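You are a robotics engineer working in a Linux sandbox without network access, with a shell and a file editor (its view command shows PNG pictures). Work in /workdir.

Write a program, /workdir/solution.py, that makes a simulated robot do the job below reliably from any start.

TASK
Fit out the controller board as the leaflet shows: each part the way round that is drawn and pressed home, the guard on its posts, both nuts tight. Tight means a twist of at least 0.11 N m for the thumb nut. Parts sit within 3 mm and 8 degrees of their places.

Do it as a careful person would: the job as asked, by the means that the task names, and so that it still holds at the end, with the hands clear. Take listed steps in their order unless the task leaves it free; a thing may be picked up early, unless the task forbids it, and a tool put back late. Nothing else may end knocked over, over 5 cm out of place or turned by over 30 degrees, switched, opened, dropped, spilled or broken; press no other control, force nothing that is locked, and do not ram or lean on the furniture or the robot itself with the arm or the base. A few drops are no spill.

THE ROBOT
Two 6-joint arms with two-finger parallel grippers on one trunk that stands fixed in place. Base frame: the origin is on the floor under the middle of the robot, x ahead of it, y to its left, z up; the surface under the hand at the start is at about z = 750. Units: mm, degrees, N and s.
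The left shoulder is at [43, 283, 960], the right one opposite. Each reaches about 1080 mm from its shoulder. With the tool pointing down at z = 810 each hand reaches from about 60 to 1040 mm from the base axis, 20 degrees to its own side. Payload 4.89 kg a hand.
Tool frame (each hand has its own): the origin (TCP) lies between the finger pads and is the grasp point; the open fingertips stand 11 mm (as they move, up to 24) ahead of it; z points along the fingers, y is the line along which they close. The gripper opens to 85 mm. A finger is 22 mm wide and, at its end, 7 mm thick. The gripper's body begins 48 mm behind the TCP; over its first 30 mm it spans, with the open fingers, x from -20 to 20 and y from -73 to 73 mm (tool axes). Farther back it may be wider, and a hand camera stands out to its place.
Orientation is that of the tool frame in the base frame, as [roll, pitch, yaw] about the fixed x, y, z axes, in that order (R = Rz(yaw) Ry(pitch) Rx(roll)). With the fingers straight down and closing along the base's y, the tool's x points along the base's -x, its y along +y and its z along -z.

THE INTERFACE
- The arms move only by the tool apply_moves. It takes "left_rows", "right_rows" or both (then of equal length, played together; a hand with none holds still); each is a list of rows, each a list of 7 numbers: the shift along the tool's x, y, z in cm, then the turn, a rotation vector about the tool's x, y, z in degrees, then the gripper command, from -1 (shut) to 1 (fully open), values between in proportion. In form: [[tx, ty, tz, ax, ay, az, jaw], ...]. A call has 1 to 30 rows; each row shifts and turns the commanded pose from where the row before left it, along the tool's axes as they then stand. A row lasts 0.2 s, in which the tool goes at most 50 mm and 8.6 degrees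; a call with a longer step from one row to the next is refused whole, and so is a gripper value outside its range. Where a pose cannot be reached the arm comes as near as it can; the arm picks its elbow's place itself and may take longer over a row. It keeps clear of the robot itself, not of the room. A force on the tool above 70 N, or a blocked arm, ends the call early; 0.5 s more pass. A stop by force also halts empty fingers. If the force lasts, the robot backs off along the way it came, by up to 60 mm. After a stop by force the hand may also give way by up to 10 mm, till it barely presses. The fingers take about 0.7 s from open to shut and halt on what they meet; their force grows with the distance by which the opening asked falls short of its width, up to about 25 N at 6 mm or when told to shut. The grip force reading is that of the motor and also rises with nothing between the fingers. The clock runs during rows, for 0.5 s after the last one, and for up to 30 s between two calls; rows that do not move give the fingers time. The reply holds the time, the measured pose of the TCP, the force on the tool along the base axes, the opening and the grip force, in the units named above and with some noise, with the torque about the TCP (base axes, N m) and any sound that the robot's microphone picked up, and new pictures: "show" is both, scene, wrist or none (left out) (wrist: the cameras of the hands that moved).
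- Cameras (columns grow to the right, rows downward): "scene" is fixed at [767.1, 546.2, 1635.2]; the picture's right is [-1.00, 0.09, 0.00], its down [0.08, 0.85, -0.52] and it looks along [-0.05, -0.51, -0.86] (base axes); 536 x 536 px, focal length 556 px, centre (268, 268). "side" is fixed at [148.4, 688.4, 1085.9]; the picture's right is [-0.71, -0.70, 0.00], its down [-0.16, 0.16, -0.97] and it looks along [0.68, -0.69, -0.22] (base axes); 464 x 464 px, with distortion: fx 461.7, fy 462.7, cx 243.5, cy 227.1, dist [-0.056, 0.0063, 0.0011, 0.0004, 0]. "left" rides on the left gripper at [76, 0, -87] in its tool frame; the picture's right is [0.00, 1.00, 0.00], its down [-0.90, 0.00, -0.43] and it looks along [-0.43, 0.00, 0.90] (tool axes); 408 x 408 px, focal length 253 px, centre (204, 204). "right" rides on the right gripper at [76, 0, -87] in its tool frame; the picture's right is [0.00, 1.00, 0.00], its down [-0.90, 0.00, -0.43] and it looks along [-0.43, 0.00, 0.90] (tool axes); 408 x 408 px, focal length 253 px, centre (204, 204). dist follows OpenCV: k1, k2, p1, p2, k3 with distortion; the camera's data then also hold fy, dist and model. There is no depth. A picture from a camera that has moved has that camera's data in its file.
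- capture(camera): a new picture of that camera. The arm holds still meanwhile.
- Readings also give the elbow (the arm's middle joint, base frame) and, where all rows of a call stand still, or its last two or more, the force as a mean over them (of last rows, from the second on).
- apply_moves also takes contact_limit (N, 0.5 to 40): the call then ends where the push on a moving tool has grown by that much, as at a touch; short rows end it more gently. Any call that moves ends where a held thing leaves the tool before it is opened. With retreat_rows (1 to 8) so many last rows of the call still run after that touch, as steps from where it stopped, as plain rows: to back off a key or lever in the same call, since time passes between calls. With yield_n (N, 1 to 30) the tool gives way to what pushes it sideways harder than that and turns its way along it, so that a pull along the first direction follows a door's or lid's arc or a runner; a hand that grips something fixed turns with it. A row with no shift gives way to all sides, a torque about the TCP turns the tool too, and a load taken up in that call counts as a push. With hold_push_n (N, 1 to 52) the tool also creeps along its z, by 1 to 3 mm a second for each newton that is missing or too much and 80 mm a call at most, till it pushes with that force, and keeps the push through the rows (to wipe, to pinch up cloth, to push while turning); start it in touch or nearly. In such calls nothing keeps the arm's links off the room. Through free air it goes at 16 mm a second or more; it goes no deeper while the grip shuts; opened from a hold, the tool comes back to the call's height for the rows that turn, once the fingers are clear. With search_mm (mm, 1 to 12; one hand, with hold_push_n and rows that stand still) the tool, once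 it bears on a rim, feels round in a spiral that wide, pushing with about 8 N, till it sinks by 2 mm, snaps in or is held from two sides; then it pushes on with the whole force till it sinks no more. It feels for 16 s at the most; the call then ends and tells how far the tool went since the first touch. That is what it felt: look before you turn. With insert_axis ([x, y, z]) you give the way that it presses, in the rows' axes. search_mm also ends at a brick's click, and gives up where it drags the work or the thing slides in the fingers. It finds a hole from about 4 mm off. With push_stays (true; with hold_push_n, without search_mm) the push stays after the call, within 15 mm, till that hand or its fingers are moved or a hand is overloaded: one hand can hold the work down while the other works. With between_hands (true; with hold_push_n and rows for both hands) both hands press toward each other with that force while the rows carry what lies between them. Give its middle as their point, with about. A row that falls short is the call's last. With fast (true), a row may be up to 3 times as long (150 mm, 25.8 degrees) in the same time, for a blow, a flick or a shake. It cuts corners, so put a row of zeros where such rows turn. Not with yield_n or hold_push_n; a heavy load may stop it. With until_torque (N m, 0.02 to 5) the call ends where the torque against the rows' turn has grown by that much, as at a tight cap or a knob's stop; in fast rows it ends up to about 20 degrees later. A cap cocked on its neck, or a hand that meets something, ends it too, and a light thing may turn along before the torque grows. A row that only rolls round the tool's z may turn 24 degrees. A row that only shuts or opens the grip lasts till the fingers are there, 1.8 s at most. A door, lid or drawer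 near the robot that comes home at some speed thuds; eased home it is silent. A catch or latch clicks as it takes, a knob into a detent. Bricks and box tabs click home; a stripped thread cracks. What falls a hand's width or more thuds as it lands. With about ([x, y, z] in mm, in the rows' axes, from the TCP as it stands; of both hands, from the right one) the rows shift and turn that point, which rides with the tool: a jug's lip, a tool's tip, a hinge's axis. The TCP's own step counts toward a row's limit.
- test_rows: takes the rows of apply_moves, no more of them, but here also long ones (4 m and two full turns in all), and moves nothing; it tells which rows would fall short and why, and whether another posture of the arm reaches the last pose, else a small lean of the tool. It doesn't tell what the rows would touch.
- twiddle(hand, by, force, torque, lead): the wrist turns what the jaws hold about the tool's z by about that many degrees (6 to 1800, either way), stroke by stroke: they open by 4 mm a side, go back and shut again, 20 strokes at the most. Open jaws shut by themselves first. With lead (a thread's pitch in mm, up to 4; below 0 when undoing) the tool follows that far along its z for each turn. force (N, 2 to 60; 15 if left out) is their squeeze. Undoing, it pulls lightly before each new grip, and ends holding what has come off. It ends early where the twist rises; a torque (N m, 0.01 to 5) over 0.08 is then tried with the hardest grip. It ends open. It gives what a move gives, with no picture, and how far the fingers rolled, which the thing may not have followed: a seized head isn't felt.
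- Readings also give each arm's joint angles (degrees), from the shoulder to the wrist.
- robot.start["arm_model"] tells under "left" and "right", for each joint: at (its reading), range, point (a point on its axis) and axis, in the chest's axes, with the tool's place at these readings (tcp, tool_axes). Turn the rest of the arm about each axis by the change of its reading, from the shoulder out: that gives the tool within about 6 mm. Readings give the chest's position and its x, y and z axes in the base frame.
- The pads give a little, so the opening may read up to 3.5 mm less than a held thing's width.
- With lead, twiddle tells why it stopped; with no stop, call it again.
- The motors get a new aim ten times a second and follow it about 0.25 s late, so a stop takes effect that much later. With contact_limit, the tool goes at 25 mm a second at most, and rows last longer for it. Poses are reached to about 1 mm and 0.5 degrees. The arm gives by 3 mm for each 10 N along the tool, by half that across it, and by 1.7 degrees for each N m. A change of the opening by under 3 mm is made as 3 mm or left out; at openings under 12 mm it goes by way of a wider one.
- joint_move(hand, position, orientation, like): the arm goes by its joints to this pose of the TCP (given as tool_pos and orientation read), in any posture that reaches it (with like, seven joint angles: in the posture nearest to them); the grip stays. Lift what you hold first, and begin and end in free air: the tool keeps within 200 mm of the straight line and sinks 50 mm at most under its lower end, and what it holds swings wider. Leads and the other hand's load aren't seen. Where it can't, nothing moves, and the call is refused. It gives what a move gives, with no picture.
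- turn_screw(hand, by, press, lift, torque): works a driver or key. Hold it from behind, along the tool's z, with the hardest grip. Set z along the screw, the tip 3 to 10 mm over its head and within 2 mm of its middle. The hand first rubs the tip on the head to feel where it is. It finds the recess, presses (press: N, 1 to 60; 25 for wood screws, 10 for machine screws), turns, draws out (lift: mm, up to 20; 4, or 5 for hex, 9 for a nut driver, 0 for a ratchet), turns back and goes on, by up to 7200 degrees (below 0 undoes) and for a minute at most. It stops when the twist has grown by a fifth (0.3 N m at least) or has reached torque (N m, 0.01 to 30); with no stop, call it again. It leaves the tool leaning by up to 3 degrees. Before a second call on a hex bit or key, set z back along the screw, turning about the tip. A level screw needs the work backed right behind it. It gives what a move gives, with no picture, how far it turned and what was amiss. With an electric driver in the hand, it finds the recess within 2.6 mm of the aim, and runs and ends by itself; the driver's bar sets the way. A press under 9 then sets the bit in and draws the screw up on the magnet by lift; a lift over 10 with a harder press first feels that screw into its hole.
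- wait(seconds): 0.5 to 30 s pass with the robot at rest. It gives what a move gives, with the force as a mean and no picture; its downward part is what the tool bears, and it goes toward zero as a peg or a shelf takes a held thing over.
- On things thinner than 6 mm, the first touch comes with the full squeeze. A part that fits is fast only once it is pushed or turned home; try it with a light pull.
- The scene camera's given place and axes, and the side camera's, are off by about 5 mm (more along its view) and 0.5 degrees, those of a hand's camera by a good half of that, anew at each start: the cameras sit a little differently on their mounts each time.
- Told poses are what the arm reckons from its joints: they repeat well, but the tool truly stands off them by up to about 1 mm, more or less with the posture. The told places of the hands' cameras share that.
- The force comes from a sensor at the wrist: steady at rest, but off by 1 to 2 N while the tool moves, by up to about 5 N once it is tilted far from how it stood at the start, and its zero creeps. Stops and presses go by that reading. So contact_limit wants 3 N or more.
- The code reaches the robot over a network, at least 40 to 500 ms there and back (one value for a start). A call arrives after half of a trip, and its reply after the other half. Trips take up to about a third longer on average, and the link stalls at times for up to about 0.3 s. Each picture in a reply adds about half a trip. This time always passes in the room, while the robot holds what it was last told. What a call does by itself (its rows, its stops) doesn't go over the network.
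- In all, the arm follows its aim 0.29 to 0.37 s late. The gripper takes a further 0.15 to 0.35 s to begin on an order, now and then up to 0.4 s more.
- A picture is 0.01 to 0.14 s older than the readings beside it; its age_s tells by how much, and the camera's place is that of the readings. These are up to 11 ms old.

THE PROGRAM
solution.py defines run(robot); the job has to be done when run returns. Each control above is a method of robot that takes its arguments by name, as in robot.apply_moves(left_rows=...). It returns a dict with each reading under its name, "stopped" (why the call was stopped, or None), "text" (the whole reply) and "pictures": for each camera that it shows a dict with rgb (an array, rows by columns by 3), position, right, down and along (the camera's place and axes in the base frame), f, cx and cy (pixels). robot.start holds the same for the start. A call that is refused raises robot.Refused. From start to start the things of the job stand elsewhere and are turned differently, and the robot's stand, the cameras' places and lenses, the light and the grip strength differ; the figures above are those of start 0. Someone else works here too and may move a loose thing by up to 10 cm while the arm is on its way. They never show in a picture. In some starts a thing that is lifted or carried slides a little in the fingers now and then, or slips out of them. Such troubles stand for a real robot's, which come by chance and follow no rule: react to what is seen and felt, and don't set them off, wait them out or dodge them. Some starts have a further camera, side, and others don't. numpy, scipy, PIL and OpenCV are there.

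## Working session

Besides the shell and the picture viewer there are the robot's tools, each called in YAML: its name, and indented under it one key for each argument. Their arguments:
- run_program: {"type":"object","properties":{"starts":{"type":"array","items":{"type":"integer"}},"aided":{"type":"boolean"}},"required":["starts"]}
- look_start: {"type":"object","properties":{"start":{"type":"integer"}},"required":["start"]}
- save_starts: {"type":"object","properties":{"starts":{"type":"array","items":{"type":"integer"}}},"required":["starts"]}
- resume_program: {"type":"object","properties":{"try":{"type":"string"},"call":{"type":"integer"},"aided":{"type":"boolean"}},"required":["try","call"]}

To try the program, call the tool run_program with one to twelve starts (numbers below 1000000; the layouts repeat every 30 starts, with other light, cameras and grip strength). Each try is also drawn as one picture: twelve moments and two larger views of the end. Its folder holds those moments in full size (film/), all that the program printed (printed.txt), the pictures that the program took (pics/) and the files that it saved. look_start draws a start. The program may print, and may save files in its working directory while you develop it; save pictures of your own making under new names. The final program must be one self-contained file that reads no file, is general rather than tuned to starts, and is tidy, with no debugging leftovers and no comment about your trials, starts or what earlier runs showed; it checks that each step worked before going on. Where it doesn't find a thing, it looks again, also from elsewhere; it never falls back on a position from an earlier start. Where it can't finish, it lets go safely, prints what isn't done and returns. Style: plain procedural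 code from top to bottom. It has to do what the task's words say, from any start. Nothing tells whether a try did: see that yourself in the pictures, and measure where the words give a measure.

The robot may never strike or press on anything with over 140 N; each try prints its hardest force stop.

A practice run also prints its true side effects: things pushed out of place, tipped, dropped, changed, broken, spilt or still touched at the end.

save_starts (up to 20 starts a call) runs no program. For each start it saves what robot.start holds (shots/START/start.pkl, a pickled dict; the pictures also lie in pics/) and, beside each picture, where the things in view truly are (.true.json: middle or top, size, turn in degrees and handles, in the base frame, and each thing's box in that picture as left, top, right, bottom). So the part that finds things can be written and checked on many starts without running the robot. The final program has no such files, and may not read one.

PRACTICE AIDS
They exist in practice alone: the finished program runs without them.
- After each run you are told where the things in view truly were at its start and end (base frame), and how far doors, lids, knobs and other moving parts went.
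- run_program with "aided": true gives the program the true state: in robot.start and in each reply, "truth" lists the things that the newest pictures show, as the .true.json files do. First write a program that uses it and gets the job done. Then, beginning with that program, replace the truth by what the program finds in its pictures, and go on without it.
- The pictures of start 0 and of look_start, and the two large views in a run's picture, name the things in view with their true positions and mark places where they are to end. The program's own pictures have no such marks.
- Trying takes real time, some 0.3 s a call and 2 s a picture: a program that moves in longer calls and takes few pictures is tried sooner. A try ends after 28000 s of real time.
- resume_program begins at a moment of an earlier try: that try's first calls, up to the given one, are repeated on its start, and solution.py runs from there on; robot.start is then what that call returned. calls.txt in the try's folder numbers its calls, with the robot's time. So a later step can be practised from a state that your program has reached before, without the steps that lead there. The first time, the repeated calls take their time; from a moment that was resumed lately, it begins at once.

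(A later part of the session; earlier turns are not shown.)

```bash
cd /workdir; cat dev/p3_vision.py
```

```text
MATERIALS = list(SWATCHES)
M = {name: i for i, name in enumerate(MATERIALS)}
CELLS, CELL_LOW, CELL_STEP = (72, 72, 20), np.array([-2.6, -2.6, 2.63]), np.array([0.0722, 0.0722, 0.15])


def hues(rgb):
    """Colours as two log ratios (red over green, yellow over blue) and log brightness."""
    return np.log(np.asarray(rgb, np.float32) + 14) @ np.float32([[1, 0.577, 1 / 3], [-1, 0.577, 1 / 3], [0, -1.155, 1 / 3]])


def colour_cells(rgb):
    h = hues(rgb)
    h[..., :2] = np.arcsinh(h[..., :2] / 0.35)
    return np.ravel_multi_index(((h - CELL_LOW) / CELL_STEP).astype(int).reshape(-1, 3).T, CELLS, mode="clip").astype(np.int32)


def colour_table():
    """For each colour cell and material: how likely that material looks like this. Light changes saturation more than hue."""
    cells = ((np.indices(CELLS).reshape(3, -1).T + 0.5) * CELL_STEP + CELL_LOW).astype(np.float32)
    cells[:, :2] = 0.35 * np.sinh(cells[:, :2])
    table = np.zeros((len(cells), len(MATERIALS)), np.float32)
    for m, name in enumerate(MATERIALS):
        swatches = hues([list(bytes.fromhex(s)) for s in SWATCHES[name].split()])
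        for s in swatches:
            strength = np.hypot(s[0], s[1])
            spread = np.array([0.032 + 0.14 * strength, 0.032 + 0.016 * strength, 0.22]) * (3, 4, 1.5) ** np.full(3, name == "other")
            off = (cells - s) @ (spin(EZ * np.arctan2(s[1], s[0])) / spread).astype(np.float32)
            table[:, m] += (1 + np.einsum("ij,ij->i", off, off) / 4) ** -3.5 / spread.prod() / len(swatches)
    return table + 0.004 * table.mean(1, keepdims=True) + 1e-3


def solid(items, spacing=1.5):
    """A model made of boxes (x0, x1, y0, y1, z0, z1, material) and upright cylinders (the same, then "round")."""
    spans = np.array([item[:6] for item in items], float).reshape(-1, 3, 2)
    shape = SimpleNamespace(lo=spans.min(2), hi=spans.max(2), material=np.array([M[item[6]] for item in items]),
                            round=np.array([len(item) > 7 for item in items]), spans=spans.reshape(-1, 6))
    shape.middle = (shape.lo.min(0) + shape.hi.max(0)) / 2
    shape.corners = np.stack([np.where(c, shape.hi, shape.lo) for c in np.ndindex(2, 2, 2)], 1)
    points, tangents, owners = [], [], []
    for k, (lo, hi) in enumerate(zip(shape.lo, shape.hi)):
        if shape.round[k]:
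            r = (hi[0] - lo[0]) / 2
            a = np.linspace(0, 2 * np.pi, max(8, int(2 * np.pi * r / spacing)), endpoint=False)
            ring = np.column_stack([np.cos(a), np.sin(a), 0 * a])
            for z in (lo[2], hi[2]):
                points.append(ring * r + [*(lo[:2] + hi[:2]) / 2, z])
                tangents.append(np.cross(EZ, ring))
        else:
            for a in range(3):
                count = min(int((hi[a] - lo[a]) / spacing), 40)
                for u in (lo, hi):
                    for v in (lo, hi):
                        p = np.empty((count, 3))
                        p[:, a] = lo[a] + (np.arange(count) + 1) / (count + 1) * (hi[a] - lo[a])
                        p[:, a - 1], p[:, a - 2] = u[a - 1], v[a - 2]
                        points.append(p)
                        tangents.append(np.tile(np.eye(3)[a], (count, 1)))
        owners += [k] * (sum(map(len, points)) - len(owners))
    points, tangents, owners = np.vstack(points), np.vstack(tangents), np.array(owners)
    shape.hull = np.vstack([points[shape.round[owners]], *shape.corners[~shape.round]])
    shape.radius = np.linalg.norm(shape.hull - shape.middle, axis=1).max()
    crisp = ~np.isin(shape.material[owners], [M["pins"], M["table"], M["pad"]])
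    shape.points, shape.tangents, shape.owners = points[crisp], tangents[crisp], owners[crisp]
    return shape


def pierce(shape, which, o, d):
    """Depth, box and face of the first hit on the chosen boxes, for rays from o along d in the model's frame."""
    step = (1 / np.where(np.abs(d) < 1e-9, 1e-9, d)).T.astype(np.float32)[:, None, :]
    a = (shape.lo[which] - o).T.astype(np.float32)[:, :, None] * step
    b = (shape.hi[which] - o).T.astype(np.float32)[:, :, None] * step
    enter, leave = np.minimum(a, b), np.maximum(a, b)
    for i in np.nonzero(shape.round[which])[0]:
        lo, hi = shape.lo[which[i]], shape.hi[which[i]]
        c, r = ((lo + hi) / 2 - o)[:2], (hi[0] - lo[0]) / 2
        flat = (d[:, :2] ** 2).sum(1) + 1e-12
        mid = d[:, :2] @ c / flat
        half = mid**2 - (c @ c - r * r) / flat
        half = np.where(half > 0, np.sqrt(np.abs(half)), -1)
        enter[:2, i], leave[:2, i] = mid - half, mid + half
    t = enter.max(0)
    t[(t > leave.min(0)) | (t < 0)] = np.inf
    first, each = t.argmin(0), np.arange(len(d))
    return t[first, each], which[first], enter[:, first, each].argmax(0)


def cast(shape, T, origin, rays):
    """Depth, material and face of the first hit of each ray on a model that stands at T (inf, -1, -1: none)."""
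    depth, which, face = pierce(shape, np.arange(len(shape.lo)), (origin - T[:3, 3]) @ T[:3, :3], rays @ T[:3, :3])
    hit = np.isfinite(depth)
    return depth, np.where(hit, shape.material[which], -1), np.where(hit, face, -1)


def fingers(width):
    t, w = tip(width), width / 2
    items = []
    for s in (1, -1):
        items += [(-11.7, 11.7, s * (w - 0.6), s * (w + 7.5), t - 38, t + 0.6, "pad"), (-9, 9, s * (w + 6), s * (w + 14), t - 42, t - 5, "pad"),
                  (-20, 20, s * (w - 2), s * (w + 33), t - 75, t - 37, "pad")]
    return solid(items + [(-20, 20, -76, 76, -100, -48, "pad")], 50)


def make_view(picture, camera):
    rgb = np.asarray(picture["rgb"])
    view = SimpleNamespace(rgb=rgb, f=picture["f"], size=rgb.shape[0], camera=camera)
    image = cv2.GaussianBlur(rgb.astype(np.float32), (0, 0), 0.6)
    level = cv2.GaussianBlur(image.max(2), (0, 0), 3)[:, :, None] + 25
    view.gx, view.gy = cv2.Scharr(image, -1, 1, 0) / 32 / level, cv2.Scharr(image, -1, 0, 1) / 32 / level
    view.colour = colour_cells(image)
    rough = cv2.GaussianBlur(np.sqrt((view.gx**2 + view.gy**2).sum(2)), (0, 0), 1.2)
    view.rough = np.clip((rough - 2 * np.median(rough) - 0.012) / 0.03, 0, 1).ravel()
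    view.depth, view.material = np.full(view.size**2, 1e4, np.float32), np.full(view.size**2, M["other"], np.int8)
    return view


def project(view, points):
    p = (points - view.camera[:3, 3]) @ view.camera[:3, :3]
    return p[..., :2] / np.maximum(p[..., 2:], 1) * view.f + (view.size - 1) / 2


def depth_of(view, points):
    return (points - view.camera[:3, 3]) @ view.camera[:3, 2]


def rays_of(view, pixels):
    flat = (pixels - (view.size - 1) / 2) / view.f
    return np.column_stack([flat, np.ones(len(flat))]) @ view.camera[:3, :3].T


def cell_of(view, pixels):
    """Indices into a flattened picture; what lies outside falls on its border."""
    p = np.clip(np.rint(pixels), 0, view.size - 1).astype(np.int32)
    return p[..., 1] * view.size + p[..., 0]


def paint(view, scene):
    """A copy of the view that also expects these things (model and pose) in its picture."""
    view = SimpleNamespace(**vars(view))
    depth, material = view.depth.reshape(view.size, -1).copy(), view.material.reshape(view.size, -1).copy()
    for shape, T in scene:
        corners, o = carry(T, shape.corners), carry(inv(T), view.camera[:3, 3])
        uv, ahead = project(view, corners), depth_of(view, corners)
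        for k in np.nonzero(ahead.max(1) > 1)[0]:
            (u0, v0), (u1, v1) = np.clip([uv[k].min(0), uv[k].max(0) + 2], 0, view.size).astype(int)
            if u0 < u1 and v0 < v1:
                grid = np.mgrid[v0:v1, u0:u1].reshape(2, -1)[::-1].T
                t = pierce(shape, np.array([k]), o, rays_of(view, grid) @ T[:3, :3])[0].reshape(v1 - v0, u1 - u0)
                material[v0:v1, u0:u1][t < depth[v0:v1, u0:u1]] = shape.material[k]
                np.minimum(t, depth[v0:v1, u0:u1], out=depth[v0:v1, u0:u1])
    depth[[0, -1]] = depth[:, [0, -1]] = 0
    view.depth, view.material = depth.ravel(), material.ravel()
    row, likely = view.colour * len(MATERIALS), S.likely.ravel()
    usual = np.max([likely[row + np.roll(view.material, d)] for d in (0, 2, -2, 2 * view.size, -2 * view.size)], 0)
    smooth = sum(cv2.erode((material == M[name]).astype(np.uint8), np.ones((9, 9))) for name in ("mat", "table")).ravel()
    view.usual = np.log(usual * (1 - 0.85 * smooth * view.rough) + 0.07 * S.likeliest[view.colour])
    return view


def evidence(view, cells, material, depth):
    """How much better these pixels fit the given materials than what was expected there (0 where that would be hidden)."""
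    gain = S.log_likely[view.colour[cells], material] - view.usual[cells]
    return gain * (view.depth[cells] > depth - 1.5)


def surface(view, shape, T, pitch):
    """Points of the model that the camera sees, one for each pitch x pitch mm, with their materials."""
    eye, middle = view.camera[:3, 3], carry(T, shape.middle)
    frame = axes(middle - eye, view.camera[:3, 0] + 0.4 * view.camera[:3, 1])
    flat = (carry(T, shape.hull) - eye) @ frame
    flat = flat[:, :2] / np.maximum(flat[:, 2:], 5) * np.linalg.norm(middle - eye) / pitch
    lo, hi = np.floor(flat.min(0)), np.ceil(flat.max(0))
    grid = np.mgrid[lo[0]:hi[0] + 1, lo[1]:hi[1] + 1].reshape(2, -1).T * pitch
    rays = middle - eye + grid @ frame[:, :2].T
    depth, material, _ = cast(shape, T, eye, rays)
    hit = material >= 0
    return eye + rays[hit] * depth[hit, None], material[hit]


def match(views, shape, T, shifts=np.zeros((1, 3)), pitch=1.0):
    """The colour evidence (mm2, mean over the views) for the model at T, for each of the shifts."""
    total, middle = np.zeros(len(shifts)), carry(T, shape.middle)
    for view in views:
        points, material = surface(view, shape, T, pitch)
        moved = project(view, middle + shifts) - project(view, middle)
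        depth = depth_of(view, points) + (shifts @ view.camera[:3, 2])[:, None]
        total += evidence(view, cell_of(view, project(view, points) + moved[:, None]), material, depth).sum(1)
    return total * pitch**2 / len(views)


def outline(view, shape, T):
    """The model's edges that show in a picture: points and tangents in its frame, and the materials on their two sides."""
    eye = view.camera[:3, 3]
    o = carry(inv(T), eye)
    points, tangents, owners = [shape.points], [shape.tangents], [shape.owners]
    for k in np.nonzero(shape.round)[0]:
        lo, hi = shape.lo[k], shape.hi[k]
        c, r = (lo + hi) / 2 * (1, 1, 0), (hi[0] - lo[0]) / 2
        away = o * (1, 1, 0) - c
        if np.linalg.norm(away) > 1.2 * r:
            z = np.arange(lo[2] + 1, hi[2] - 0.5, 1.5)[:, None] * EZ
            for s in (1, -1):
                points.append(c + r * spin(EZ * s * np.arccos(r / np.linalg.norm(away))) @ unit(away) + z)
                tangents.append(np.tile(EZ, (len(z), 1)))
                owners.append(np.full(len(z), k))
    points, tangents, owners = np.vstack(points), np.vstack(tangents), np.concatenate(owners)
    world = carry(T, points)
    uv, depth = project(view, world), depth_of(view, world)
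    along = project(view, carry(T, points + tangents)) - uv
    length = np.linalg.norm(along, axis=1)
    keep = np.nonzero((depth > 25) & (uv.min(1) > 3) & (uv.max(1) < view.size - 4) & (length * depth > 0.3 * view.f)
                      & (view.depth[cell_of(view, uv)] > depth - 1.5))[0]
    normal = along[keep] @ [[0, 1], [-1, 0]] / length[keep, None]
    three = np.vstack([uv[keep] - normal, uv[keep] + normal, uv[keep]])
    hit, material, face = (a.reshape(3, -1).T for a in cast(shape, T, eye, rays_of(view, three)))
    sides = np.where(material < 0, view.material[cell_of(view, three)].reshape(3, -1).T, material)[:, :2]
    good = (hit[:, 2] > depth[keep] - 0.3) & ((material[:, 0] != material[:, 1]) | (face[:, 0] != face[:, 1])) & (sides != M["pad"]).all(1)
    keep = keep[good]
    return SimpleNamespace(points=points[keep], tangents=tangents[keep], owners=owners[keep], sides=sides[good], own=material[good, :2] >= 0)


def seek(view, edges, T, reach):
    """For each edge point: its place, how its offset (px) changes with the place, the offset to the picture's edge, a weight."""
    C = view.camera
    world = carry(T, edges.points)
    if not len(world):
        return world, world, np.zeros(0), np.zeros(0)
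    uv = project(view, world)
    along = project(view, carry(T, edges.points + edges.tangents)) - uv
    normal = along @ [[0, 1], [-1, 0]] / np.linalg.norm(along, axis=1, keepdims=True)
    steps = np.arange(-np.ceil(reach) - 2, np.ceil(reach) + 3)
    grid = (uv[:, None] + steps[None, :, None] * normal[:, None]).astype(np.float32)
    gx, gy = cv2.remap(view.gx, grid, None, cv2.INTER_LINEAR), cv2.remap(view.gy, grid, None, cv2.INTER_LINEAR)
    nx, ny = normal.T.astype(np.float32)[:, :, None, None]
    across = np.sqrt(((gx * nx + gy * ny) ** 2).sum(2))
    sharp = np.maximum(across - 0.7 * np.sqrt(((gy * nx - gx * ny) ** 2).sum(2)) - 0.008, 0)[:, 2:-2]
    peak = (across[:, 2:-2] >= across[:, 1:-3]) & (across[:, 2:-2] > across[:, 3:-1])
    colour = view.colour[cell_of(view, grid)]
    fits = [np.maximum(S.plausible[c, edges.sides[:, i, None]], 0.5 * ~edges.own[:, i, None]) for i, c in enumerate((colour[:, :-4], colour[:, 4:]))]
    worth = peak * sharp / (sharp + 0.04) * fits[0] * fits[1]
    best = (worth * np.exp(-0.5 * (steps[2:-2] / reach * 1.5) ** 2)).argmax(1)
    each = np.arange(len(uv))
    a, b, c = (across[each, best + k] for k in (1, 2, 3))
    offset = steps[best + 2] + np.clip(0.5 * (a - c) / np.minimum(a - 2 * b + c, -1e-6), -0.5, 0.5)
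    local = carry(inv(C), world)
    slope = np.column_stack([normal, -(normal * local[:, :2]).sum(1) / local[:, 2]]) * view.f / local[:, 2:]
    return world, slope @ C[:3, :3].T, offset, worth[each, best] / (1 + (offset / reach * 2.5) ** 2) ** 2


def nudged(T, centre, step):
    """T moved by step[:3] and turned about centre by step[3:] (base axes)."""
    R = spin(step[3:])
    return pose(centre + step[:3] - R @ centre, R) @ T


def refine(views, shape, T, reaches=(6, 5, 4, 3, 2.5, 2, 1.5), stiff=np.diag([0.02] * 3 + [3.0] * 3)):
    """Fits the model's edges to the pictures; stiff holds it to where it began. Gives the pose and the share of edges met."""
    start, share = T, 0.0
    for reach in reaches:
        centre = carry(T, shape.middle)
        away = np.r_[centre - carry(start, shape.middle), rotvec(T[:3, :3] @ start[:3, :3].T)]
        A, b, weights = stiff.copy(), -stiff @ away, []
        for view in views:
            points, slope, offset, weight = seek(view, outline(view, shape, T), T, reach)
            J = np.hstack([slope, np.cross(points - centre, slope)])
            A, b = A + J.T @ (J * weight[:, None]), b + J.T @ (weight * offset)
            weights.append(weight)
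        T = nudged(T, centre, np.linalg.solve(A + np.diag([0.3] * 3 + [40] * 3), b))
        share = np.concatenate(weights).sum() / (sum(map(len, weights)) + 10)
    return T, share


def lattice(reach, step, directions=np.eye(3)[:2]):
    ticks = np.arange(-reach, reach + step / 2, step)
    return np.stack(np.meshgrid(*[ticks] * len(directions)), -1).reshape(-1, len(directions)) @ directions


def calibrate(hand, views, K):
    """Fits the seat of a hand's camera and the kit's place together, from several pictures of the board."""
    A, b = np.diag([0.002, 0.002, 0.05, 0.03, 0.03, 0.03]), np.zeros(6)
    for view in views:
        C = view.camera[:3, :3]
        across = axes(K[:3, 3] - view.camera[:3, 3], C[:, 0])[:, :2].T
        shifts = lattice(36, 3, across)
        J = np.hstack([across, -across @ C])
        A, b = A + J.T @ J, b + J.T @ across @ shifts[match([view], S.board, K, shifts, 3.5).argmax()]
    step = np.linalg.solve(A, b)
    K, S.mount[hand] = shifted(K, step[:3]), S.mount[hand] @ pose(step[3:])
    stiff = np.diag([0.001, 0.001, 0.001, 3e7, 3e7, 10, 0.1, 0.1, 0.1, 3e4, 3e4, 3e4])
    for reach in (10, 9, 8, 7, 6, 5, 4, 4, 3, 3, 2, 2, 1.5):
        off = inv(S.told_mount) @ S.mount[hand]
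        A, b = stiff.copy(), -stiff @ np.r_[0, 0, 0, rotvec(K[:3, :3])[:2], 0, off[:3, 3], rotvec(off[:3, :3])]
        shares = []
        for view in views:
            C = view.camera = view.tool @ S.mount[hand]
            points, slope, offset, weight = seek(view, outline(view, S.kit, K), K, reach)
            J = np.hstack([slope, np.cross(points - K[:3, 3], slope), -slope @ C[:3, :3], -np.cross(points - C[:3, 3], slope) @ C[:3, :3]])
            A, b = A + J.T @ (J * weight[:, None]), b + J.T @ (weight * offset)
            shares.append(weight.sum() / (len(weight) + 10))
        step = np.linalg.solve(A, b) * (1.5 if reach > 2 else 1)
        K, S.mount[hand] = nudged(K, K[:3, 3], step[:6]), S.mount[hand] @ pose(step[6:9], spin(step[9:]))
    return K, np.array(shares)


def find_kit(view):
    """The kit's rough pose from an overview: where the green board lies on its mat. None if it does not show."""
    x, y = np.mgrid[300:1200:4, -600:700:4]
    cells = cell_of(view, project(view, np.stack([x, y, 0 * x + MAT_HEIGHT + 6], -1)))
    best = (60, None)
    for yaw in range(-45, 46, 3):
        local = np.moveaxis(np.mgrid[-360:361:4, -360:361:4], 0, -1) @ turn(EZ, yaw)[:2, :2]
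        board = (np.abs(local) < (65, 110)).all(2)
        mat = (np.abs(local + (20, 0)) < (100, 323)).all(2) & ~board
        score = sum(cv2.filter2D(np.maximum(evidence(view, cells, M[name], 2), -1).astype(np.float32), -1, mask * np.float32(worth),
                                 borderType=cv2.BORDER_CONSTANT) for name, mask, worth in (("pcb", board, 0.1), ("mat", mat, 0.04)))
        i = score.argmax()
        if score.flat[i] > best[0]:
            best = (score.flat[i], pose([x.flat[i], y.flat[i], MAT_HEIGHT], turn(EZ, yaw)))
    return best[1]


def shows(view, points):
    """Whether these places are in the picture and clear of the fingers."""
    cells = cell_of(view, project(view, points))
    return (view.depth[cells] > 0) & (view.material[cells] != M["pad"])


def resting_turns(kind):
    """The ways that a part can lie on a flat surface."""
    ups = [EZ, -EZ, EX, EY] + [-EX, -EY] * (kind not in SYMMETRIC)
    if kind == "driver":
        ups = [EZ, -EZ, (-1, 0, 0.1), (1, 0, -0.58), (0, 1, -0.23), (0, -1, -0.23)]
    if kind in ROUND:
        return [axes(EZ, EX), axes(-EZ, EX)] + [turn(EZ, yaw) @ turn(EY, tilt) for tilt in (30, 90) for yaw in range(0, 360, 30)]
    if kind == "guard":
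        return [turn(EZ, yaw) for yaw in range(0, 180, 6)]
    return [turn(EZ, yaw) @ axes(up, (0.6, 0.7, 0.5)).T for up in ups for yaw in range(0, 360, 20)]


def climb(views, shape, T):
    """Turns and shifts the model by ever smaller steps for as long as its colours fit better."""
    best = -np.inf
    for swing, step in ((14, 2.0), (7, 1.0)):
        shifts = lattice(step, step, np.eye(3))
        for _ in range(4):
            tries = [nudged(T, carry(T, shape.middle), np.r_[0, 0, 0, axis * np.radians(swing)]) for axis in (0 * EX, EX, -EX, EY, -EY, EZ, -EZ)]
            scores = np.array([match(views, shape, U, shifts, shape.radius / 10) for U in tries])
            i, j = np.unravel_index(scores.argmax(), scores.shape)
            if scores[i, j] <= best:
                break
            best, T = scores[i, j], shifted(tries[i], shifts[j])
        best = -np.inf
    return T


def rate(views, kind, T, share):
    """A fit: colours and edges together, about 1 for a part that is really there."""
    colour = match(views, S.shape[kind], T)[0] / USUAL_EVIDENCE[kind]
    return SimpleNamespace(kind=kind, T=T, share=share, colour=colour, score=np.sqrt(max(colour + 0.1, 0.001) * share / 0.4))


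def search(views, kind, place, reach=9, guesses=()):
    """The best fit of a part that lies about at this place."""
    shape = S.shape[kind]
    shifts = np.vstack([lattice(reach, 3) + z * EZ for z in (-3, 1, 5)])
    tries = []
    for R in resting_turns(kind):
        T = pose([*(place - R @ shape.middle)[:2], S.K[2, 3] - (shape.hull @ R[2]).min() + 8 * (kind == "guard")], R)
        scores = match(views[:3], shape, T, shifts, shape.radius / 8)
        tries.append((scores.max(), shifted(T, shifts[scores.argmax()])))
    chosen = []
    for _, T in sorted(tries, key=lambda entry: -entry[0]):
        if len(chosen) < 5 and all(apart(kind, T, U) > 35 for U in chosen):
            chosen.append(T)
    starts = [*guesses, *[climb(views[:3], shape, T) for T in chosen]]
    fits = [rate(views, kind, *refine(views, shape, T)) for T in starts]
    best = max(fits, key=lambda fit: fit.score)
    flips = [nudged(best.T, carry(best.T, shape.middle), np.r_[0, 0, 0, best.T[:3, 2] * np.pi])] * (kind not in SYMMETRIC + ROUND)
    return max(fits + [rate(views, kind, *refine(views, shape, T)) for T in flips], key=lambda fit: fit.score)


def apart(kind, T, U):
    """The angle between two poses of a part, leaving out turns that make no difference to it."""
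    if kind in ROUND:
        return angle(T[:3, 2], U[:3, 2])
    return min(np.degrees(np.linalg.norm(rotvec(T[:3, :3].T @ U[:3, :3] @ turn(EZ, a)))) for a in (0, 180)[:1 + (kind in SYMMETRIC)])


def nearest_views(views, place):
    seen = [view for view in views if shows(view, place + lattice(8, 8)).mean() > 0.7]
    return sorted(seen, key=lambda view: np.linalg.norm(view.camera[:3, 3] - place))[:4]


def likely_places(views, kind, count):
    """Places where the colours of this kind of part gather and nothing known explains them."""
    x, y = np.mgrid[AREA[0]:AREA[1]:2, AREA[2]:AREA[3]:2]
    ground = carry(S.K, np.stack([x, y, 0 * x + (16 if kind == "guard" else 8)], -1))
    mixed = S.log_likely[:, S.shape[kind].material[0]]
    total, count_seen = np.zeros(x.shape, np.float32), np.full(x.shape, 0.3, np.float32)
    for view in views:
        cells, seen = cell_of(view, project(view, ground)), shows(view, ground)
        total += seen * np.maximum(mixed[view.colour[cells]] - view.usual[cells], 0)
        count_seen += seen
    heat = cv2.GaussianBlur(total / count_seen, (0, 0), S.shape[kind].radius / (3.5 if kind == "guard" else 5))
    places = []
    while len(places) < count and heat.max() > 0.03:
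        i = heat.argmax()
        places.append(ground.reshape(-1, 3)[i])
        heat[np.hypot(x - x.flat[i], y - y.flat[i]) < S.shape[kind].radius * 1.1] = -9
    return places


def detect(views, wanted):
    """Finds the wanted parts (a list of kinds) in these views, the surest first."""
    wanted, found = list(wanted), []
    for bar, extra, kinds in ((0.5, 0, ["guard"]), (0.7, 0, PARTS), (0.55, 1, PARTS), (0.35, 3, PARTS)):
        fits = []
        for kind in [kind for kind in kinds if kind in wanted]:
            for place in likely_places(views, kind, wanted.count(kind) + extra):
                near = nearest_views(views, place)
                if near:
                    fits.append(search(near, kind, place, 15 if kind == "guard" else 9))
        fresh = []
        for fit in sorted(fits, key=lambda fit: -fit.score):
            if fit.score > bar and fit.kind in wanted and not any(overlap(fit, other) for other in found + fresh):
                wanted.remove(fit.kind)
                fresh.append(fit)
        found += fresh
        if not wanted:
            break
        views = [paint(view, [(S.shape[fit.kind], fit.T) for fit in fresh]) for view in views]
    return found


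def boxes_of(part):
    return blocks(S.shape[part.kind].spans, part.T)


def middle_of(part):
    return carry(part.T, S.shape[part.kind].middle)


def overlap(a, b):
    return gaps(boxes_of(a), boxes_of(b)).min() < (-6 if a.kind in ROUND or b.kind in ROUND else -2.5)


def prepare():
    S.likely = colour_table()
    S.likeliest = S.likely.max(1)
    S.log_likely = np.log(S.likely + 0.04 * S.likeliest[:, None])
    S.plausible = 0.15 + 0.85 * S.likely / (S.likely + 0.015 * S.likeliest[:, None])
    S.shape = {kind: solid(items) for kind, items in PARTS.items()}
    S.board, S.bench, S.kit = solid(BOARD, 2), solid(BENCH, 4), solid(BENCH + BOARD, 3)
    S.leaflet = solid([(0, 200, -280, 170, -10, 330, "pad")], 200)
```

```bash
cd /workdir; cat dev/p4_motion.py dev/p5_find.py
```

```text
class Setback(Exception):
    """A step did not work out."""


def tool(hand):
    return read_pose(S.last, hand)


def opening(hand):
    return S.last[hand + "_width"]


def move(hand, path=(), jaw=None, still=2, **options):
    """Takes a hand through these poses and lets it settle. Gives the reason of a stop, if there was one."""
    if jaw is not None:
        S.jaw[hand] = float(np.clip(jaw, 0, 85))
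    T, rows = tool(hand), []
    for U in path:
        step, T = inv(T) @ U, U
        rows.append([*step[:3, 3] / 10, *np.degrees(rotvec(step[:3, :3]))])
    rows = [[*map(float, row), S.jaw[hand] / 42.5 - 1] for row in rows + [[0] * 6] * still]
    show = options.pop("show", None)
    for i in range(0, len(rows), 30):
        if show and i + 30 >= len(rows):
            options["show"] = show
        S.last = S.robot.apply_moves(**{hand + "_rows": rows[i:i + 30]}, **options)
        if S.last["stopped"]:
            break
    return S.last["stopped"]


def hand_boxes(hand, T, width=None):
    """The hand at T with what it holds, as boxes."""
    own = blocks(hand_spans(max(opening(hand), S.jaw[hand]) if width is None else width), T)
    part = S.held[hand]
    return own if part is None else np.vstack([own, blocks(S.shape[part.kind].spans, T @ part.in_hand)])


def room(leave_out=None):
    """All that stands on the table, as boxes: the kit, the leaflet, the things behind it and the parts."""
    boxes = [blocks(S.kit.spans, S.K), blocks(S.leaflet.spans, S.K @ LEAFLET), blocks([(125, 400, -700, 700, -4, 60)], S.K)]
    return np.vstack(boxes + [boxes_of(part) for part in S.parts if part is not leave_out and part not in S.held.values()])


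def clearance(hand, path, obstacles):
    """How near the hand comes to the obstacles along these poses (below 0 also where the arm cannot reach)."""
    if not all(reachable(hand, T, 8) for T in path):
        return -99
    return gaps(np.vstack([hand_boxes(hand, T) for T in path]), obstacles).min()


def route(hand, A, B, obstacles):
    """A free way from A to B: straight if it can be, else up, across and down. None if there is none."""
    tight = [min(6, clearance(hand, [T], obstacles) - 1) for T in (A, B)]
    for height in (None, 70, 100, 140, 190):
        for lean in (0, 1, 2)[:1 if height is None else 3]:
            rises = [0 if height is None else max(0, S.K[2, 3] + height - T[2, 3]) for T in (A, B)]
            a, b = [shifted(T, rise * (EZ, EZ - 0.6 * EX, -T[:3, 2])[lean]) for T, rise in zip((A, B), rises)]
            legs = [(A, a, tight[0]), (a, b, min(tight) if height is None else 12), (b, B, tight[1])]
            legs = [leg for leg in legs if not np.allclose(leg[0], leg[1])]
            if all(clearance(hand, line(hand, T, U, 10, 5), obstacles) > margin > -3 for T, U, margin in legs):
                return [V for T, U, margin in legs for V in line(hand, T, U, 45 if margin > 6 else 25) + [U]]
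    return None


def travel(hand, goal, **options):
    """Brings a hand to the goal through free air."""
    obstacles = np.vstack([room(), hand_boxes(OTHER[hand], tool(OTHER[hand]))])
    path = route(hand, tool(hand), goal, obstacles)
    for via in (pose([S.K[0, 3] - 150, S.K[1, 3] + SIDE[hand] * 150, 930], DOWN), rest_pose(hand)):
        if path is None:
            legs = route(hand, tool(hand), via, obstacles), route(hand, via, goal, obstacles)
            path = None if None in legs else legs[0] + legs[1]
    if path is None:
        raise Setback(f"no free way for the {hand} hand")
    if move(hand, path, **options):
        raise Setback(f"the {hand} hand was stopped: {S.last['stopped']}")
    if np.linalg.norm(tool(hand)[:3, 3] - goal[:3, 3]) > 6:
        raise Setback(f"the {hand} hand fell short")


def rest_pose(hand):
    return pose([S.K[0, 3] - 190, SIDE[hand] * 400 + S.K[1, 3] / 2, 950], DOWN)


def rest(hand):
    if np.linalg.norm(tool(hand)[:3, 3] - rest_pose(hand)[:3, 3]) > 10:
        travel(hand, rest_pose(hand))


def snap(hand):
    """The hand camera's present view, with the fingers and the other hand masked."""
    if hand not in S.last["pictures"]:
        S.last = {**S.last, **S.robot.capture(camera=hand)}
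    view = make_view(S.last["pictures"][hand], tool(hand) @ S.mount[hand])
    view.tool = tool(hand)
    return paint(view, [(fingers(opening(h)), tool(h)) for h in HANDS])


def look(hand, goal, pivot):
    """A view from the goal pose, leaned back about the pivot and raised as far as reach and room demand. None if there is none."""
    obstacles = np.vstack([room(), hand_boxes(OTHER[hand], tool(OTHER[hand]))])
    across = np.cross(pivot - (60, SIDE[hand] * 420, 0), EZ)
    for rise, lean in sorted(((r, a) for r in range(0, 61, 12) for a in range(0, 41, 5)), key=sum):
        T = shifted(nudged(goal, pivot, np.r_[0, 0, 0, unit(across) * np.radians(lean)]), rise * EZ)
        if reachable(hand, T, 22) and clearance(hand, [T], obstacles) > 10:
            travel(hand, T, show="wrist")
            return snap(hand)
    return None


def camera_over(hand, place, yaw, offset):
    """The upright tool pose, turned by yaw on the kit, that puts the camera at this offset from a place."""
    R = S.K[:3, :3] @ turn(EZ, yaw)
    return pose(place + R @ offset - R @ DOWN @ S.mount[hand][:3, 3], R @ DOWN)


def with_kit(view, parts=()):
    return paint(view, [(S.kit, S.K), (S.leaflet, S.K @ LEAFLET)] + [(S.shape[part.kind], part.T) for part in parts])
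def camera_pose(picture):
    return pose(picture["position"], np.column_stack([picture[name] for name in ("right", "down", "along")]))


def locate_kit():
    """Finds the kit in the overview, or from above with a hand's camera."""
    picture = S.last["pictures"]["scene"]
    S.K = find_kit(paint(make_view(picture, camera_pose(picture)), []))
    for hand in HANDS:
        if S.K is None:
            move(hand, line(hand, tool(hand), pose([680, SIDE[hand] * 120, 1100], DOWN)), show="wrist")
            S.K = find_kit(snap(hand))
            move(hand, line(hand, tool(hand), pose([550, SIDE[hand] * 400, 1050], DOWN)))
    if S.K is None:
        raise Setback("the board was not found")


def calibrate_hand(hand):
    """Looks at the board from all round, to learn how this hand's camera sits and just where the kit is."""
    for attempt in range(3):
        views = []
        for yaw, x, y, tilt in ((0, -30, 0, 0), (75, 0, 20, 0), (140, 0, 40, 0), (20, 0, 0, 25), (-75, 0, -20, 0), (-140, 0, -40, 0)):
            place = carry(S.K, [x, y, 0])
            views.append(look(hand, pose(place + (95 + 25 * attempt) * EZ, S.K[:3, :3] @ turn(EZ, yaw) @ turn(EY, -tilt) @ DOWN), place))
        S.K, shares = calibrate(hand, [view for view in views if view], S.K)
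        if np.median(shares) > 0.15:
            return
        S.mount[hand] = S.told_mount
    raise Setback(f"the {hand} camera does not make out the board")


def survey(rows=range(-360, 401, 76), height=200):
    """Flies over the kit and finds all parts that are not yet fitted."""
    views = []
    for hand in HANDS:
        places = [carry(S.K, [-35, y, 0]) for y in rows]
        places = [place for place in places if (place[1] > 20) == (hand == "left")]
        if places:
            rest(OTHER[hand])
            move(hand, jaw=85)
        for place in places[::SIDE[hand]]:
            views.append(look(hand, camera_over(hand, place, -90 * SIDE[hand], [-30, 0, height]), place))
    S.parts = [part for part in S.parts if part.fitted]
    wanted = list(ORDER)
    for part in S.parts:
        wanted.remove(part.kind)
    for part in detect([with_kit(view, S.parts) for view in views if view], wanted):
        part.fitted = False
        S.parts.append(part)


def start(robot):
    S.robot, S.last, S.parts = robot, robot.start, []
    S.jaw, S.held = dict.fromkeys(HANDS, 85.0), dict.fromkeys(HANDS)
    S.told_mount = inv(tool("left")) @ camera_pose(S.last["pictures"]["left"])
    S.mount = dict.fromkeys(HANDS, S.told_mount)
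    prepare()
```

```bash
cd /workdir; cat dev/p6_plan.py; cat dev/hooks.py dev/r_survey.py dev/lib.py dev/pl.py; head -c 1500 dev/swatch.py
```

```text
def spread(boxes, poses):
    """The boxes, given in a frame, at each of these poses of the frame: poses x boxes x 15."""
    R, p = poses[:, None, :3, :3], poses[:, None, :3, 3]
    middles = (R @ boxes[:, :3, None])[..., 0] + p
    turns = (R @ boxes[:, 6:].reshape(-1, 3, 3)).reshape(len(poses), -1, 9)
    return np.concatenate([middles, np.broadcast_to(boxes[:, 3:6], middles.shape), turns], 2)


def least_gap(boxes, poses, obstacles):
    """For each pose of the boxes, how near they come to the obstacles (up to 8 mm)."""
    if not len(poses) or not len(obstacles):
        return np.full(len(poses), 8.0)
    return np.concatenate([np.minimum(gaps(spread(boxes, chunk).reshape(-1, 15), obstacles, 8).reshape(len(chunk), -1).min(1), 8)
                           for chunk in np.array_split(poses, len(poses) // 200 + 1)])


def jaws_gap(widths, poses, obstacles, extra):
    """The same for the hand, with its fingers anywhere between each width and so much more."""
    out = np.zeros(len(poses))
    for width in np.unique(widths):
        out[widths == width] = least_gap(blocks(hand_spans(width + extra, width)), poses[widths == width], obstacles)
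    return out


@functools.cache
def grips(kind):
    """All ways to hold a part: the tool's pose in the part's frame, the width between the fingers and a cost."""
    poses, widths, costs = [], [], []
    for axis, spans, cost in PINCHES[kind]:
        spans, y = np.reshape(spans, (3, 2)), np.eye(3)[axis]
        centre, width = spans.mean(1), np.ptp(spans[axis])
        face = np.stack(np.meshgrid(*[[0] if a == axis else np.linspace(*spans[a], 13) - centre[a] for a in range(3)]), -1).reshape(-1, 3)
        for z in [turn(y, a) @ np.eye(3)[axis - 1] for a in range(0, 360, 15)]:
            x = np.cross(y, z)
            for depth in [d for d in (3, 3.7, 4.4, 5.2, 6, 7, 8.5, 10, 12, 15, 19) if d < np.ptp(face @ z) + 6]:
                end = (face @ z).min() + depth
                for offset in (0,) if kind in ROUND else np.arange(-20, 21, 2):
                    inside = np.minimum(11 - np.abs(face @ x - offset), end - face @ z)
                    if inside.max() > 2.9:
                        lever = np.sqrt(face[inside > 0].var(0).sum())
                        for side in (1, -1):
                            poses.append(pose(centre + offset * x + (end - tip(width)) * z, axes(z, side * x)))
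                            widths.append(width)
                            costs.append(cost + 14 / min(inside.max(), 8) + 10 / (lever + 0.5) + 0.1 * abs(offset))
    poses, widths, costs = np.array(poses), np.array(widths), np.array(costs)
    free = jaws_gap(widths + 0.8, poses, blocks(S.shape[kind].spans), 0) > 0.2
    return SimpleNamespace(poses=poses[free], widths=widths[free], costs=costs[free])


def backed(T, distance):
    return shifted(T, -distance * T[:3, 2])


def nearby(boxes, place, radius=150):
    return boxes[gaps(blocks([np.repeat(place, 2) + [-1, 1] * 3]), boxes, 0)[0] < radius]


def strain(hand, T, away=30, elbow=16):
    """A cost for how awkward a pose is for the arm, also so far back along the tool; infinite beyond its reach."""
    if not (reachable(hand, T, elbow) and reachable(hand, backed(T, away), elbow - 6)):
        return np.inf
    q = joints(hand, T)
    return max(0, 35 - q[2]) / 12 + abs(q[5]) / 150 + max(0, abs(q[5]) - 150) / 8 + max(0, abs(q[4] - 90) - 55) / 8


def picks(part, obstacles, gap=0.8):
    """Ways to take a part from where it lies, the best first."""
    g, out = grips(part.kind), []
    obstacles = nearby(obstacles, middle_of(part))
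    for spun in range(0, 180, 15) if part.kind in ROUND else (0,):
        T = part.T @ pose(R=turn(EZ, spun))
        poses = T @ g.poses
        tilt = np.degrees(np.arccos(np.clip(-poses[:, 2, 2], -1, 1)))
        chosen = np.nonzero(tilt < 50)[0]
        for extra, cost in ((10, 0), (6, 1), (3.5, 3)):
            room_left = jaws_gap(g.widths[chosen], poses[chosen], obstacles, extra)
            for i, left in zip(chosen[room_left > gap], room_left[room_left > gap]):
                out.append(SimpleNamespace(T=T, grip=i, opening=g.widths[i] + extra, cost=g.costs[i] + cost + tilt[i] / 20 + 1.5 / (left - gap + 0.8)))
            chosen = chosen[room_left <= gap]
    ways = [SimpleNamespace(**{**vars(way), "hand": hand, "cost": way.cost + strain(hand, way.T @ g.poses[way.grip])})
            for way in sorted(out, key=lambda way: way.cost)[:900] for hand in HANDS]
    return sorted([way for way in ways if way.cost < np.inf], key=lambda way: way.cost)


def free_places(kind):
    taken = [part.place for part in S.parts if part.fitted and part.kind == kind]
    return [place for place in PLACES[kind] if place not in taken]


def seats(kind, obstacles):
    """Ways to set a part into its next place: for each hand and grip, the cost and the part's pose there."""
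    g, out, place = grips(kind), {}, free_places(kind)[0]
    pads = g.poses[:, :3, 3] + 20 * g.poses[:, :3, 2]
    tilt, aside = np.degrees(np.arccos(np.clip(-g.poses[:, 2, 2], -1, 1))), np.linalg.norm(pads[:, :2], axis=1)
    chosen = np.nonzero((tilt < (1 if kind == "nut" else 31)) & (aside < 13))[0]
    obstacles = nearby(obstacles, carry(S.K, place))
    for spun in range(0, 360, 30) if kind in ROUND else (0, 180) if kind in SYMMETRIC else (0,):
        T = S.K @ pose(place, turn(EZ, spun))
        clear = jaws_gap(g.widths[chosen], T @ g.poses[chosen], obstacles, 8) > 0.9
        for i in chosen[clear]:
            for hand in HANDS:
                cost = g.costs[i] + tilt[i] / 5 + aside[i] / 2.5 + strain(hand, T @ g.poses[i], 15, 8 if kind == "nut" else 16)
                if cost < out.get((hand, i), (np.inf,))[0]:
                    out[hand, i] = cost, T
    return out


def meeting(kind, giver, give, take, obstacles):
    """The part's pose for a change of hands, low over the kit, with both arms at ease. None if there is none."""
    g, taker = grips(kind), OTHER[giver]
    A, B = g.poses[give], g.poses[take]
    across, down = A[:3, 2] - B[:3, 2], A[:3, 2] + B[:3, 2]
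    opposed = np.linalg.norm(down) < 0.9
    frame = axes(across, down if np.linalg.norm(down) > 0.1 else A[:3, 0])
    boxes = np.vstack([blocks(hand_spans(g.widths[i] + 12, g.widths[i]), g.poses[i]) for i in (give, take)])
    tries = [(abs(yaw) / 40 + abs(roll) / (90 if opposed else 20) + height / 25 + abs(S.K[1, 3] + y) / 200, yaw, roll, height, y)
             for yaw in range(-60, 61, 15) for roll in (range(-180, 180, 30) if opposed else (0, -20, 20)) for height in (55, 80, 120) for y in (-160, 160)]
    best = (np.inf, None)
    for cost, yaw, roll, height, y in sorted(tries):
        if cost < best[0]:
            R = turn(EZ, yaw) @ turn(EY, roll) @ axes(-SIDE[giver] * EY, -EZ) @ frame.T
            T = pose(carry(S.K, [-35, y, height]) - R @ S.shape[kind].middle, R)
            cost += 2 * strain(giver, T @ A, 45, 25) + 2 * strain(taker, T @ B, 45, 25)
            if cost < best[0] and least_gap(boxes, T[None], obstacles)[0] > 7.9:
                best = cost, T
    return best[1]


def takeovers(kind, hand, gives, landing):
    """Pairs of one of these grips and a grip of the other hand that has room beside it and can seat the part, the best first."""
    g, pairs = grips(kind), []
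    which = np.array([way.grip for way in gives], int)
    for cost, take in sorted((cost, i) for (h, i), (cost, _) in landing.items() if h != hand)[:70]:
        width = g.widths[take]
        wide = g.poses[which, :3, 2] @ g.poses[take, :3, 2] < 0.35
        left = jaws_gap(g.widths[which[wide]], g.poses[which[wide]], blocks(hand_spans(width + 10, width), g.poses[take]), 8)
        options = [(gives[j].cost + cost + 2 / gap, j) for j, gap in zip(np.nonzero(wide)[0], left) if gap > 1.2]
        pairs += [(total, gives[j], take) for total, j in sorted(options)[:3]]
    return sorted(pairs, key=lambda entry: entry[0])


def plan(part, ways, landing, obstacles):
    """The best whole way for a part into its place: with one hand, or with a change of hands. None if there is none."""
    direct = [(way.cost + landing[way.hand, way.grip][0], way) for way in ways if (way.hand, way.grip) in landing]
    if direct:
        cost, way = min(direct, key=lambda entry: entry[0])
        return SimpleNamespace(cost=cost, pick=way, take=None)
    pairs = [pair for hand in HANDS for pair in takeovers(part.kind, hand, [way for way in ways if way.hand == hand][:400], landing)]
    for cost, way, take in sorted(pairs, key=lambda entry: entry[0])[:12]:
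        if meeting(part.kind, way.hand, way.grip, take, obstacles) is not None:
            return SimpleNamespace(cost=cost, pick=way, take=take)
    return None
import os, traceback
_LOG = open('log.txt', 'a'); _N = [0]
np.set_printoptions(precision=2, suppress=True, linewidth=200)
def note(*a):
    print('%7.1f' % S.last.get('time', 0), *a, file=_LOG, flush=True)
_snap = snap
def snap(hand):
    v = _snap(hand); _N[0] += 1; v.n = _N[0]
    ok, png = cv2.imencode('.png', v.rgb)
    with open('views.pkl', 'ab') as f:
        pickle.dump(dict(n=v.n, png=png, f=v.f, hand=hand, tools={h: tool(h) for h in HANDS}, widths={h: opening(h) for h in HANDS}, mount=S.mount[hand], K=getattr(S, 'K', None), time=S.last['time'], tag=getattr(S, 'tag', '')), f)
    return v
def save_state(name='state'):
    pickle.dump({k: getattr(S, k) for k in ('K', 'mount', 'told_mount', 'parts', 'held', 'jaw')}, open(name + '.pkl', 'wb'))
def run(robot):
    try:
        start(robot); t0=time.time(); c0=time.process_time()
        pickle.dump(robot.start.get('truth'),open('truth.pkl','wb'))
        locate_kit(); note('kit',S.K[:3,3],np.degrees(rotvec(S.K[:3,:3])))
        S.tag='cal'
        for hand in HANDS[::-1]:
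            rest(OTHER[hand]); calibrate_hand(hand); note(hand,S.K[:3,3],np.degrees(rotvec(S.K[:3,:3])),(inv(S.told_mount)@S.mount[hand])[:3,3],time.time()-t0,time.process_time()-c0)
        S.tag='survey'; survey(); note('surveyed',time.time()-t0,time.process_time()-c0)
        for p in S.parts: note(p.kind,middle_of(p),round(p.score,2),round(p.share,2))
        save_state()
    except Exception: note(traceback.format_exc()); print(traceback.format_exc()[-300:])
import os,sys,json,glob
for _f in ('geo','swatch','p2_models','p3_vision','p4_motion','p5_find','p6_plan','p7_job'):
    if os.path.exists(f'dev/{_f}.py'): exec(compile(open(f'dev/{_f}.py').read(),f'dev/{_f}.py','exec'))
sys.path.insert(0,'dev')
from mont import *
np.set_printoptions(precision=2,suppress=True,linewidth=200)
prepare()
NAME={'driver module':'driver','display module':'display','processor module':'processor','terminal plug':'plug','speed knob':'knob','thumb nut':'nut','driver guard':'guard','relay':'relay','red fuse':'red fuse','blue fuse':'blue fuse'}
def note(*a): pass
def records(run):
    out=[]
    with open(f'runs/{run}/views.pkl','rb') as f:
        while True:
            try: out.append(pickle.load(f))
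            except EOFError: return out
def view_of(r,mount=None):
    v=make_view(dict(rgb=cv2.imdecode(r['png'],-1),f=r['f']),r['tools'][r['hand']]@(r['mount'] if mount is None else mount));v.tool=r['tools'][r['hand']];v.n=r['n']
    return paint(v,[(fingers(r['widths'][h]),r['tools'][h]) for h in HANDS])
def load_state(run,name='state'): vars(S).update(pickle.load(open(f'runs/{run}/{name}.pkl','rb')))
def crop(v,c,half=24,out=240,gam=.75,fits=()):
    d=depth_of(v,np.array(c,float));uv=project(v,np.array(c,float));r=half*v.f/d
    A=np.array([[2*r/out,0,uv[0]-r],[0,2*r/out,uv[1]-r]])
    im=cv2.warpAffine(v.rgb,A,(out,out),flags=cv2.INTER_CUBIC|cv2.WARP_INVERSE_MAP)
    im=(255*(im/255.)**gam).astype('u1')
    for shape,T in fits:
        e=outline(v,shape,T)
        for u,w in (project(v,carry(T,e.points))-A[:,2])/A[0,0]: cv2.circle(im,(int(round(u)),int(round(w))),1,(255,0,255),-1)
    return im
exec(open('dev/lib.py').read())
for run in sys.argv[1:]:
    run=run.replace('runs/','');load_state(run);print(run,S.K[:2,3].round());out=[]
    for kind in ORDER:
        t0=time.time();best=None
        C=[p for p in S.parts if p.kind==kind and not p.fitted]
        if not C: continue
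        for p in C:
            obs=room(p);ways=picks(p,obs);L=seats(kind,obs);pl=plan(p,ways,L,obs)
            c=pl.cost if pl else 100 if ways else 200
            if best is None or c<best[0]: best=(c,p,pl,ways,L)
        c,p,pl,ways,L=best;g=grips(kind)
        if pl: out.append('%s %s%s %.0f'%(kind[:4],pl.pick.hand[0],'' if pl.take is None else '>',c))
        else: out.append('%s NO(picks %s seats %s tilt %.0f)'%(kind[:4],''.join(sorted({w.hand[0] for w in ways})),''.join(sorted({h[0] for h,i in L})),angle(p.T[:3,2],EZ)))
        p.place=free_places(kind)[0];p.T=S.K@pose(p.place);p.fitted=True
    print('   ','; '.join(out),round(time.time()-t0,1),flush=True)
SWATCHES = {
    "mat": "101e1a 141a1d 212c31 2f3e46 38474e 3e515d 455a67 495f6e 546d7d 5f7c8e 607c8f 688495 678699 6a889b 718ea0 7e949f",
    "table": "492a0b 9b5d1b 9c5d1a a66422 ab671f c67920 c97c24 cb7d22 c67e35 be8048 d7872a dd8e30 e79838 ebae5f e7c395 f5f1e8",
    "black": "0a0a0a 0a0e0a 09110c 0d0f10 161514 2c211a 272927 252c27 2a2a29 292c2d 2e2e2e 32302e 35322e 373532 383839 454342",
    "plug": "030c04 081f0a 0c2913 293215 22532d 2b542c 296539 316f3d 436538 327240 33733f 367742 3a7c43 3a8148 3f7f45 6fa572",
    "pcb": "102716 0f381e 293c28 1e4b2d 105b32 165e35 1b5a34 1c6037 305538 26603a 2d5d3c 5c5323 535e45 596c54 577a5f a0b4a2",
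    "purple": "170d1a 1a0f24 251714 241820 2d2330 3f2a49 3f3252 43285b 443c48 5b4848 553b70 6a4d6f 653c86 6a4286 6f5784 9a89a3",
    "navy": "0e1527 21252f 182a4f 24355e 123673 1b3972 213a6d 313e62 27427a 314575 3b4d79 4e5261 546285 737e9d 979cad d6d4d3",
    "red": "2e1314 480f0e 432a2a 6b2b28 ad2e10 c72f25 dc2d20 dc3125 dd3327 dd352a dc3a30 dd453c e36b61 ec9f97 e9c1ba ebe1dd",
    "blue": "1f1616 112039 102847 262c3f 183d6d 406aa8 2d70c4 2c71c6 3178ce 337dd5 3c7dce 3785de 3a89e1 5290db 6a93d2 acc1e0",
    "orange": "3b1d0c 33221b 442616 5b2b0e 984912 9c552a d8711a d47428 cf732f ed8f39 ee933e ed9441 eb9950 eaa66c e5b58f e8e6dd",
    "yellow": "4a370b 49370e 50401d 503e2a 91741f a08011 a7840b a18116 ac8807 a18119 aa891f b08f1f bc9a28 c3a236 dccb71 ece8dc",
    "brass": "0b2e06 23350b 342d0c 313114 313323 503d11 67400d 5e4715 624b17 644d18 6
```

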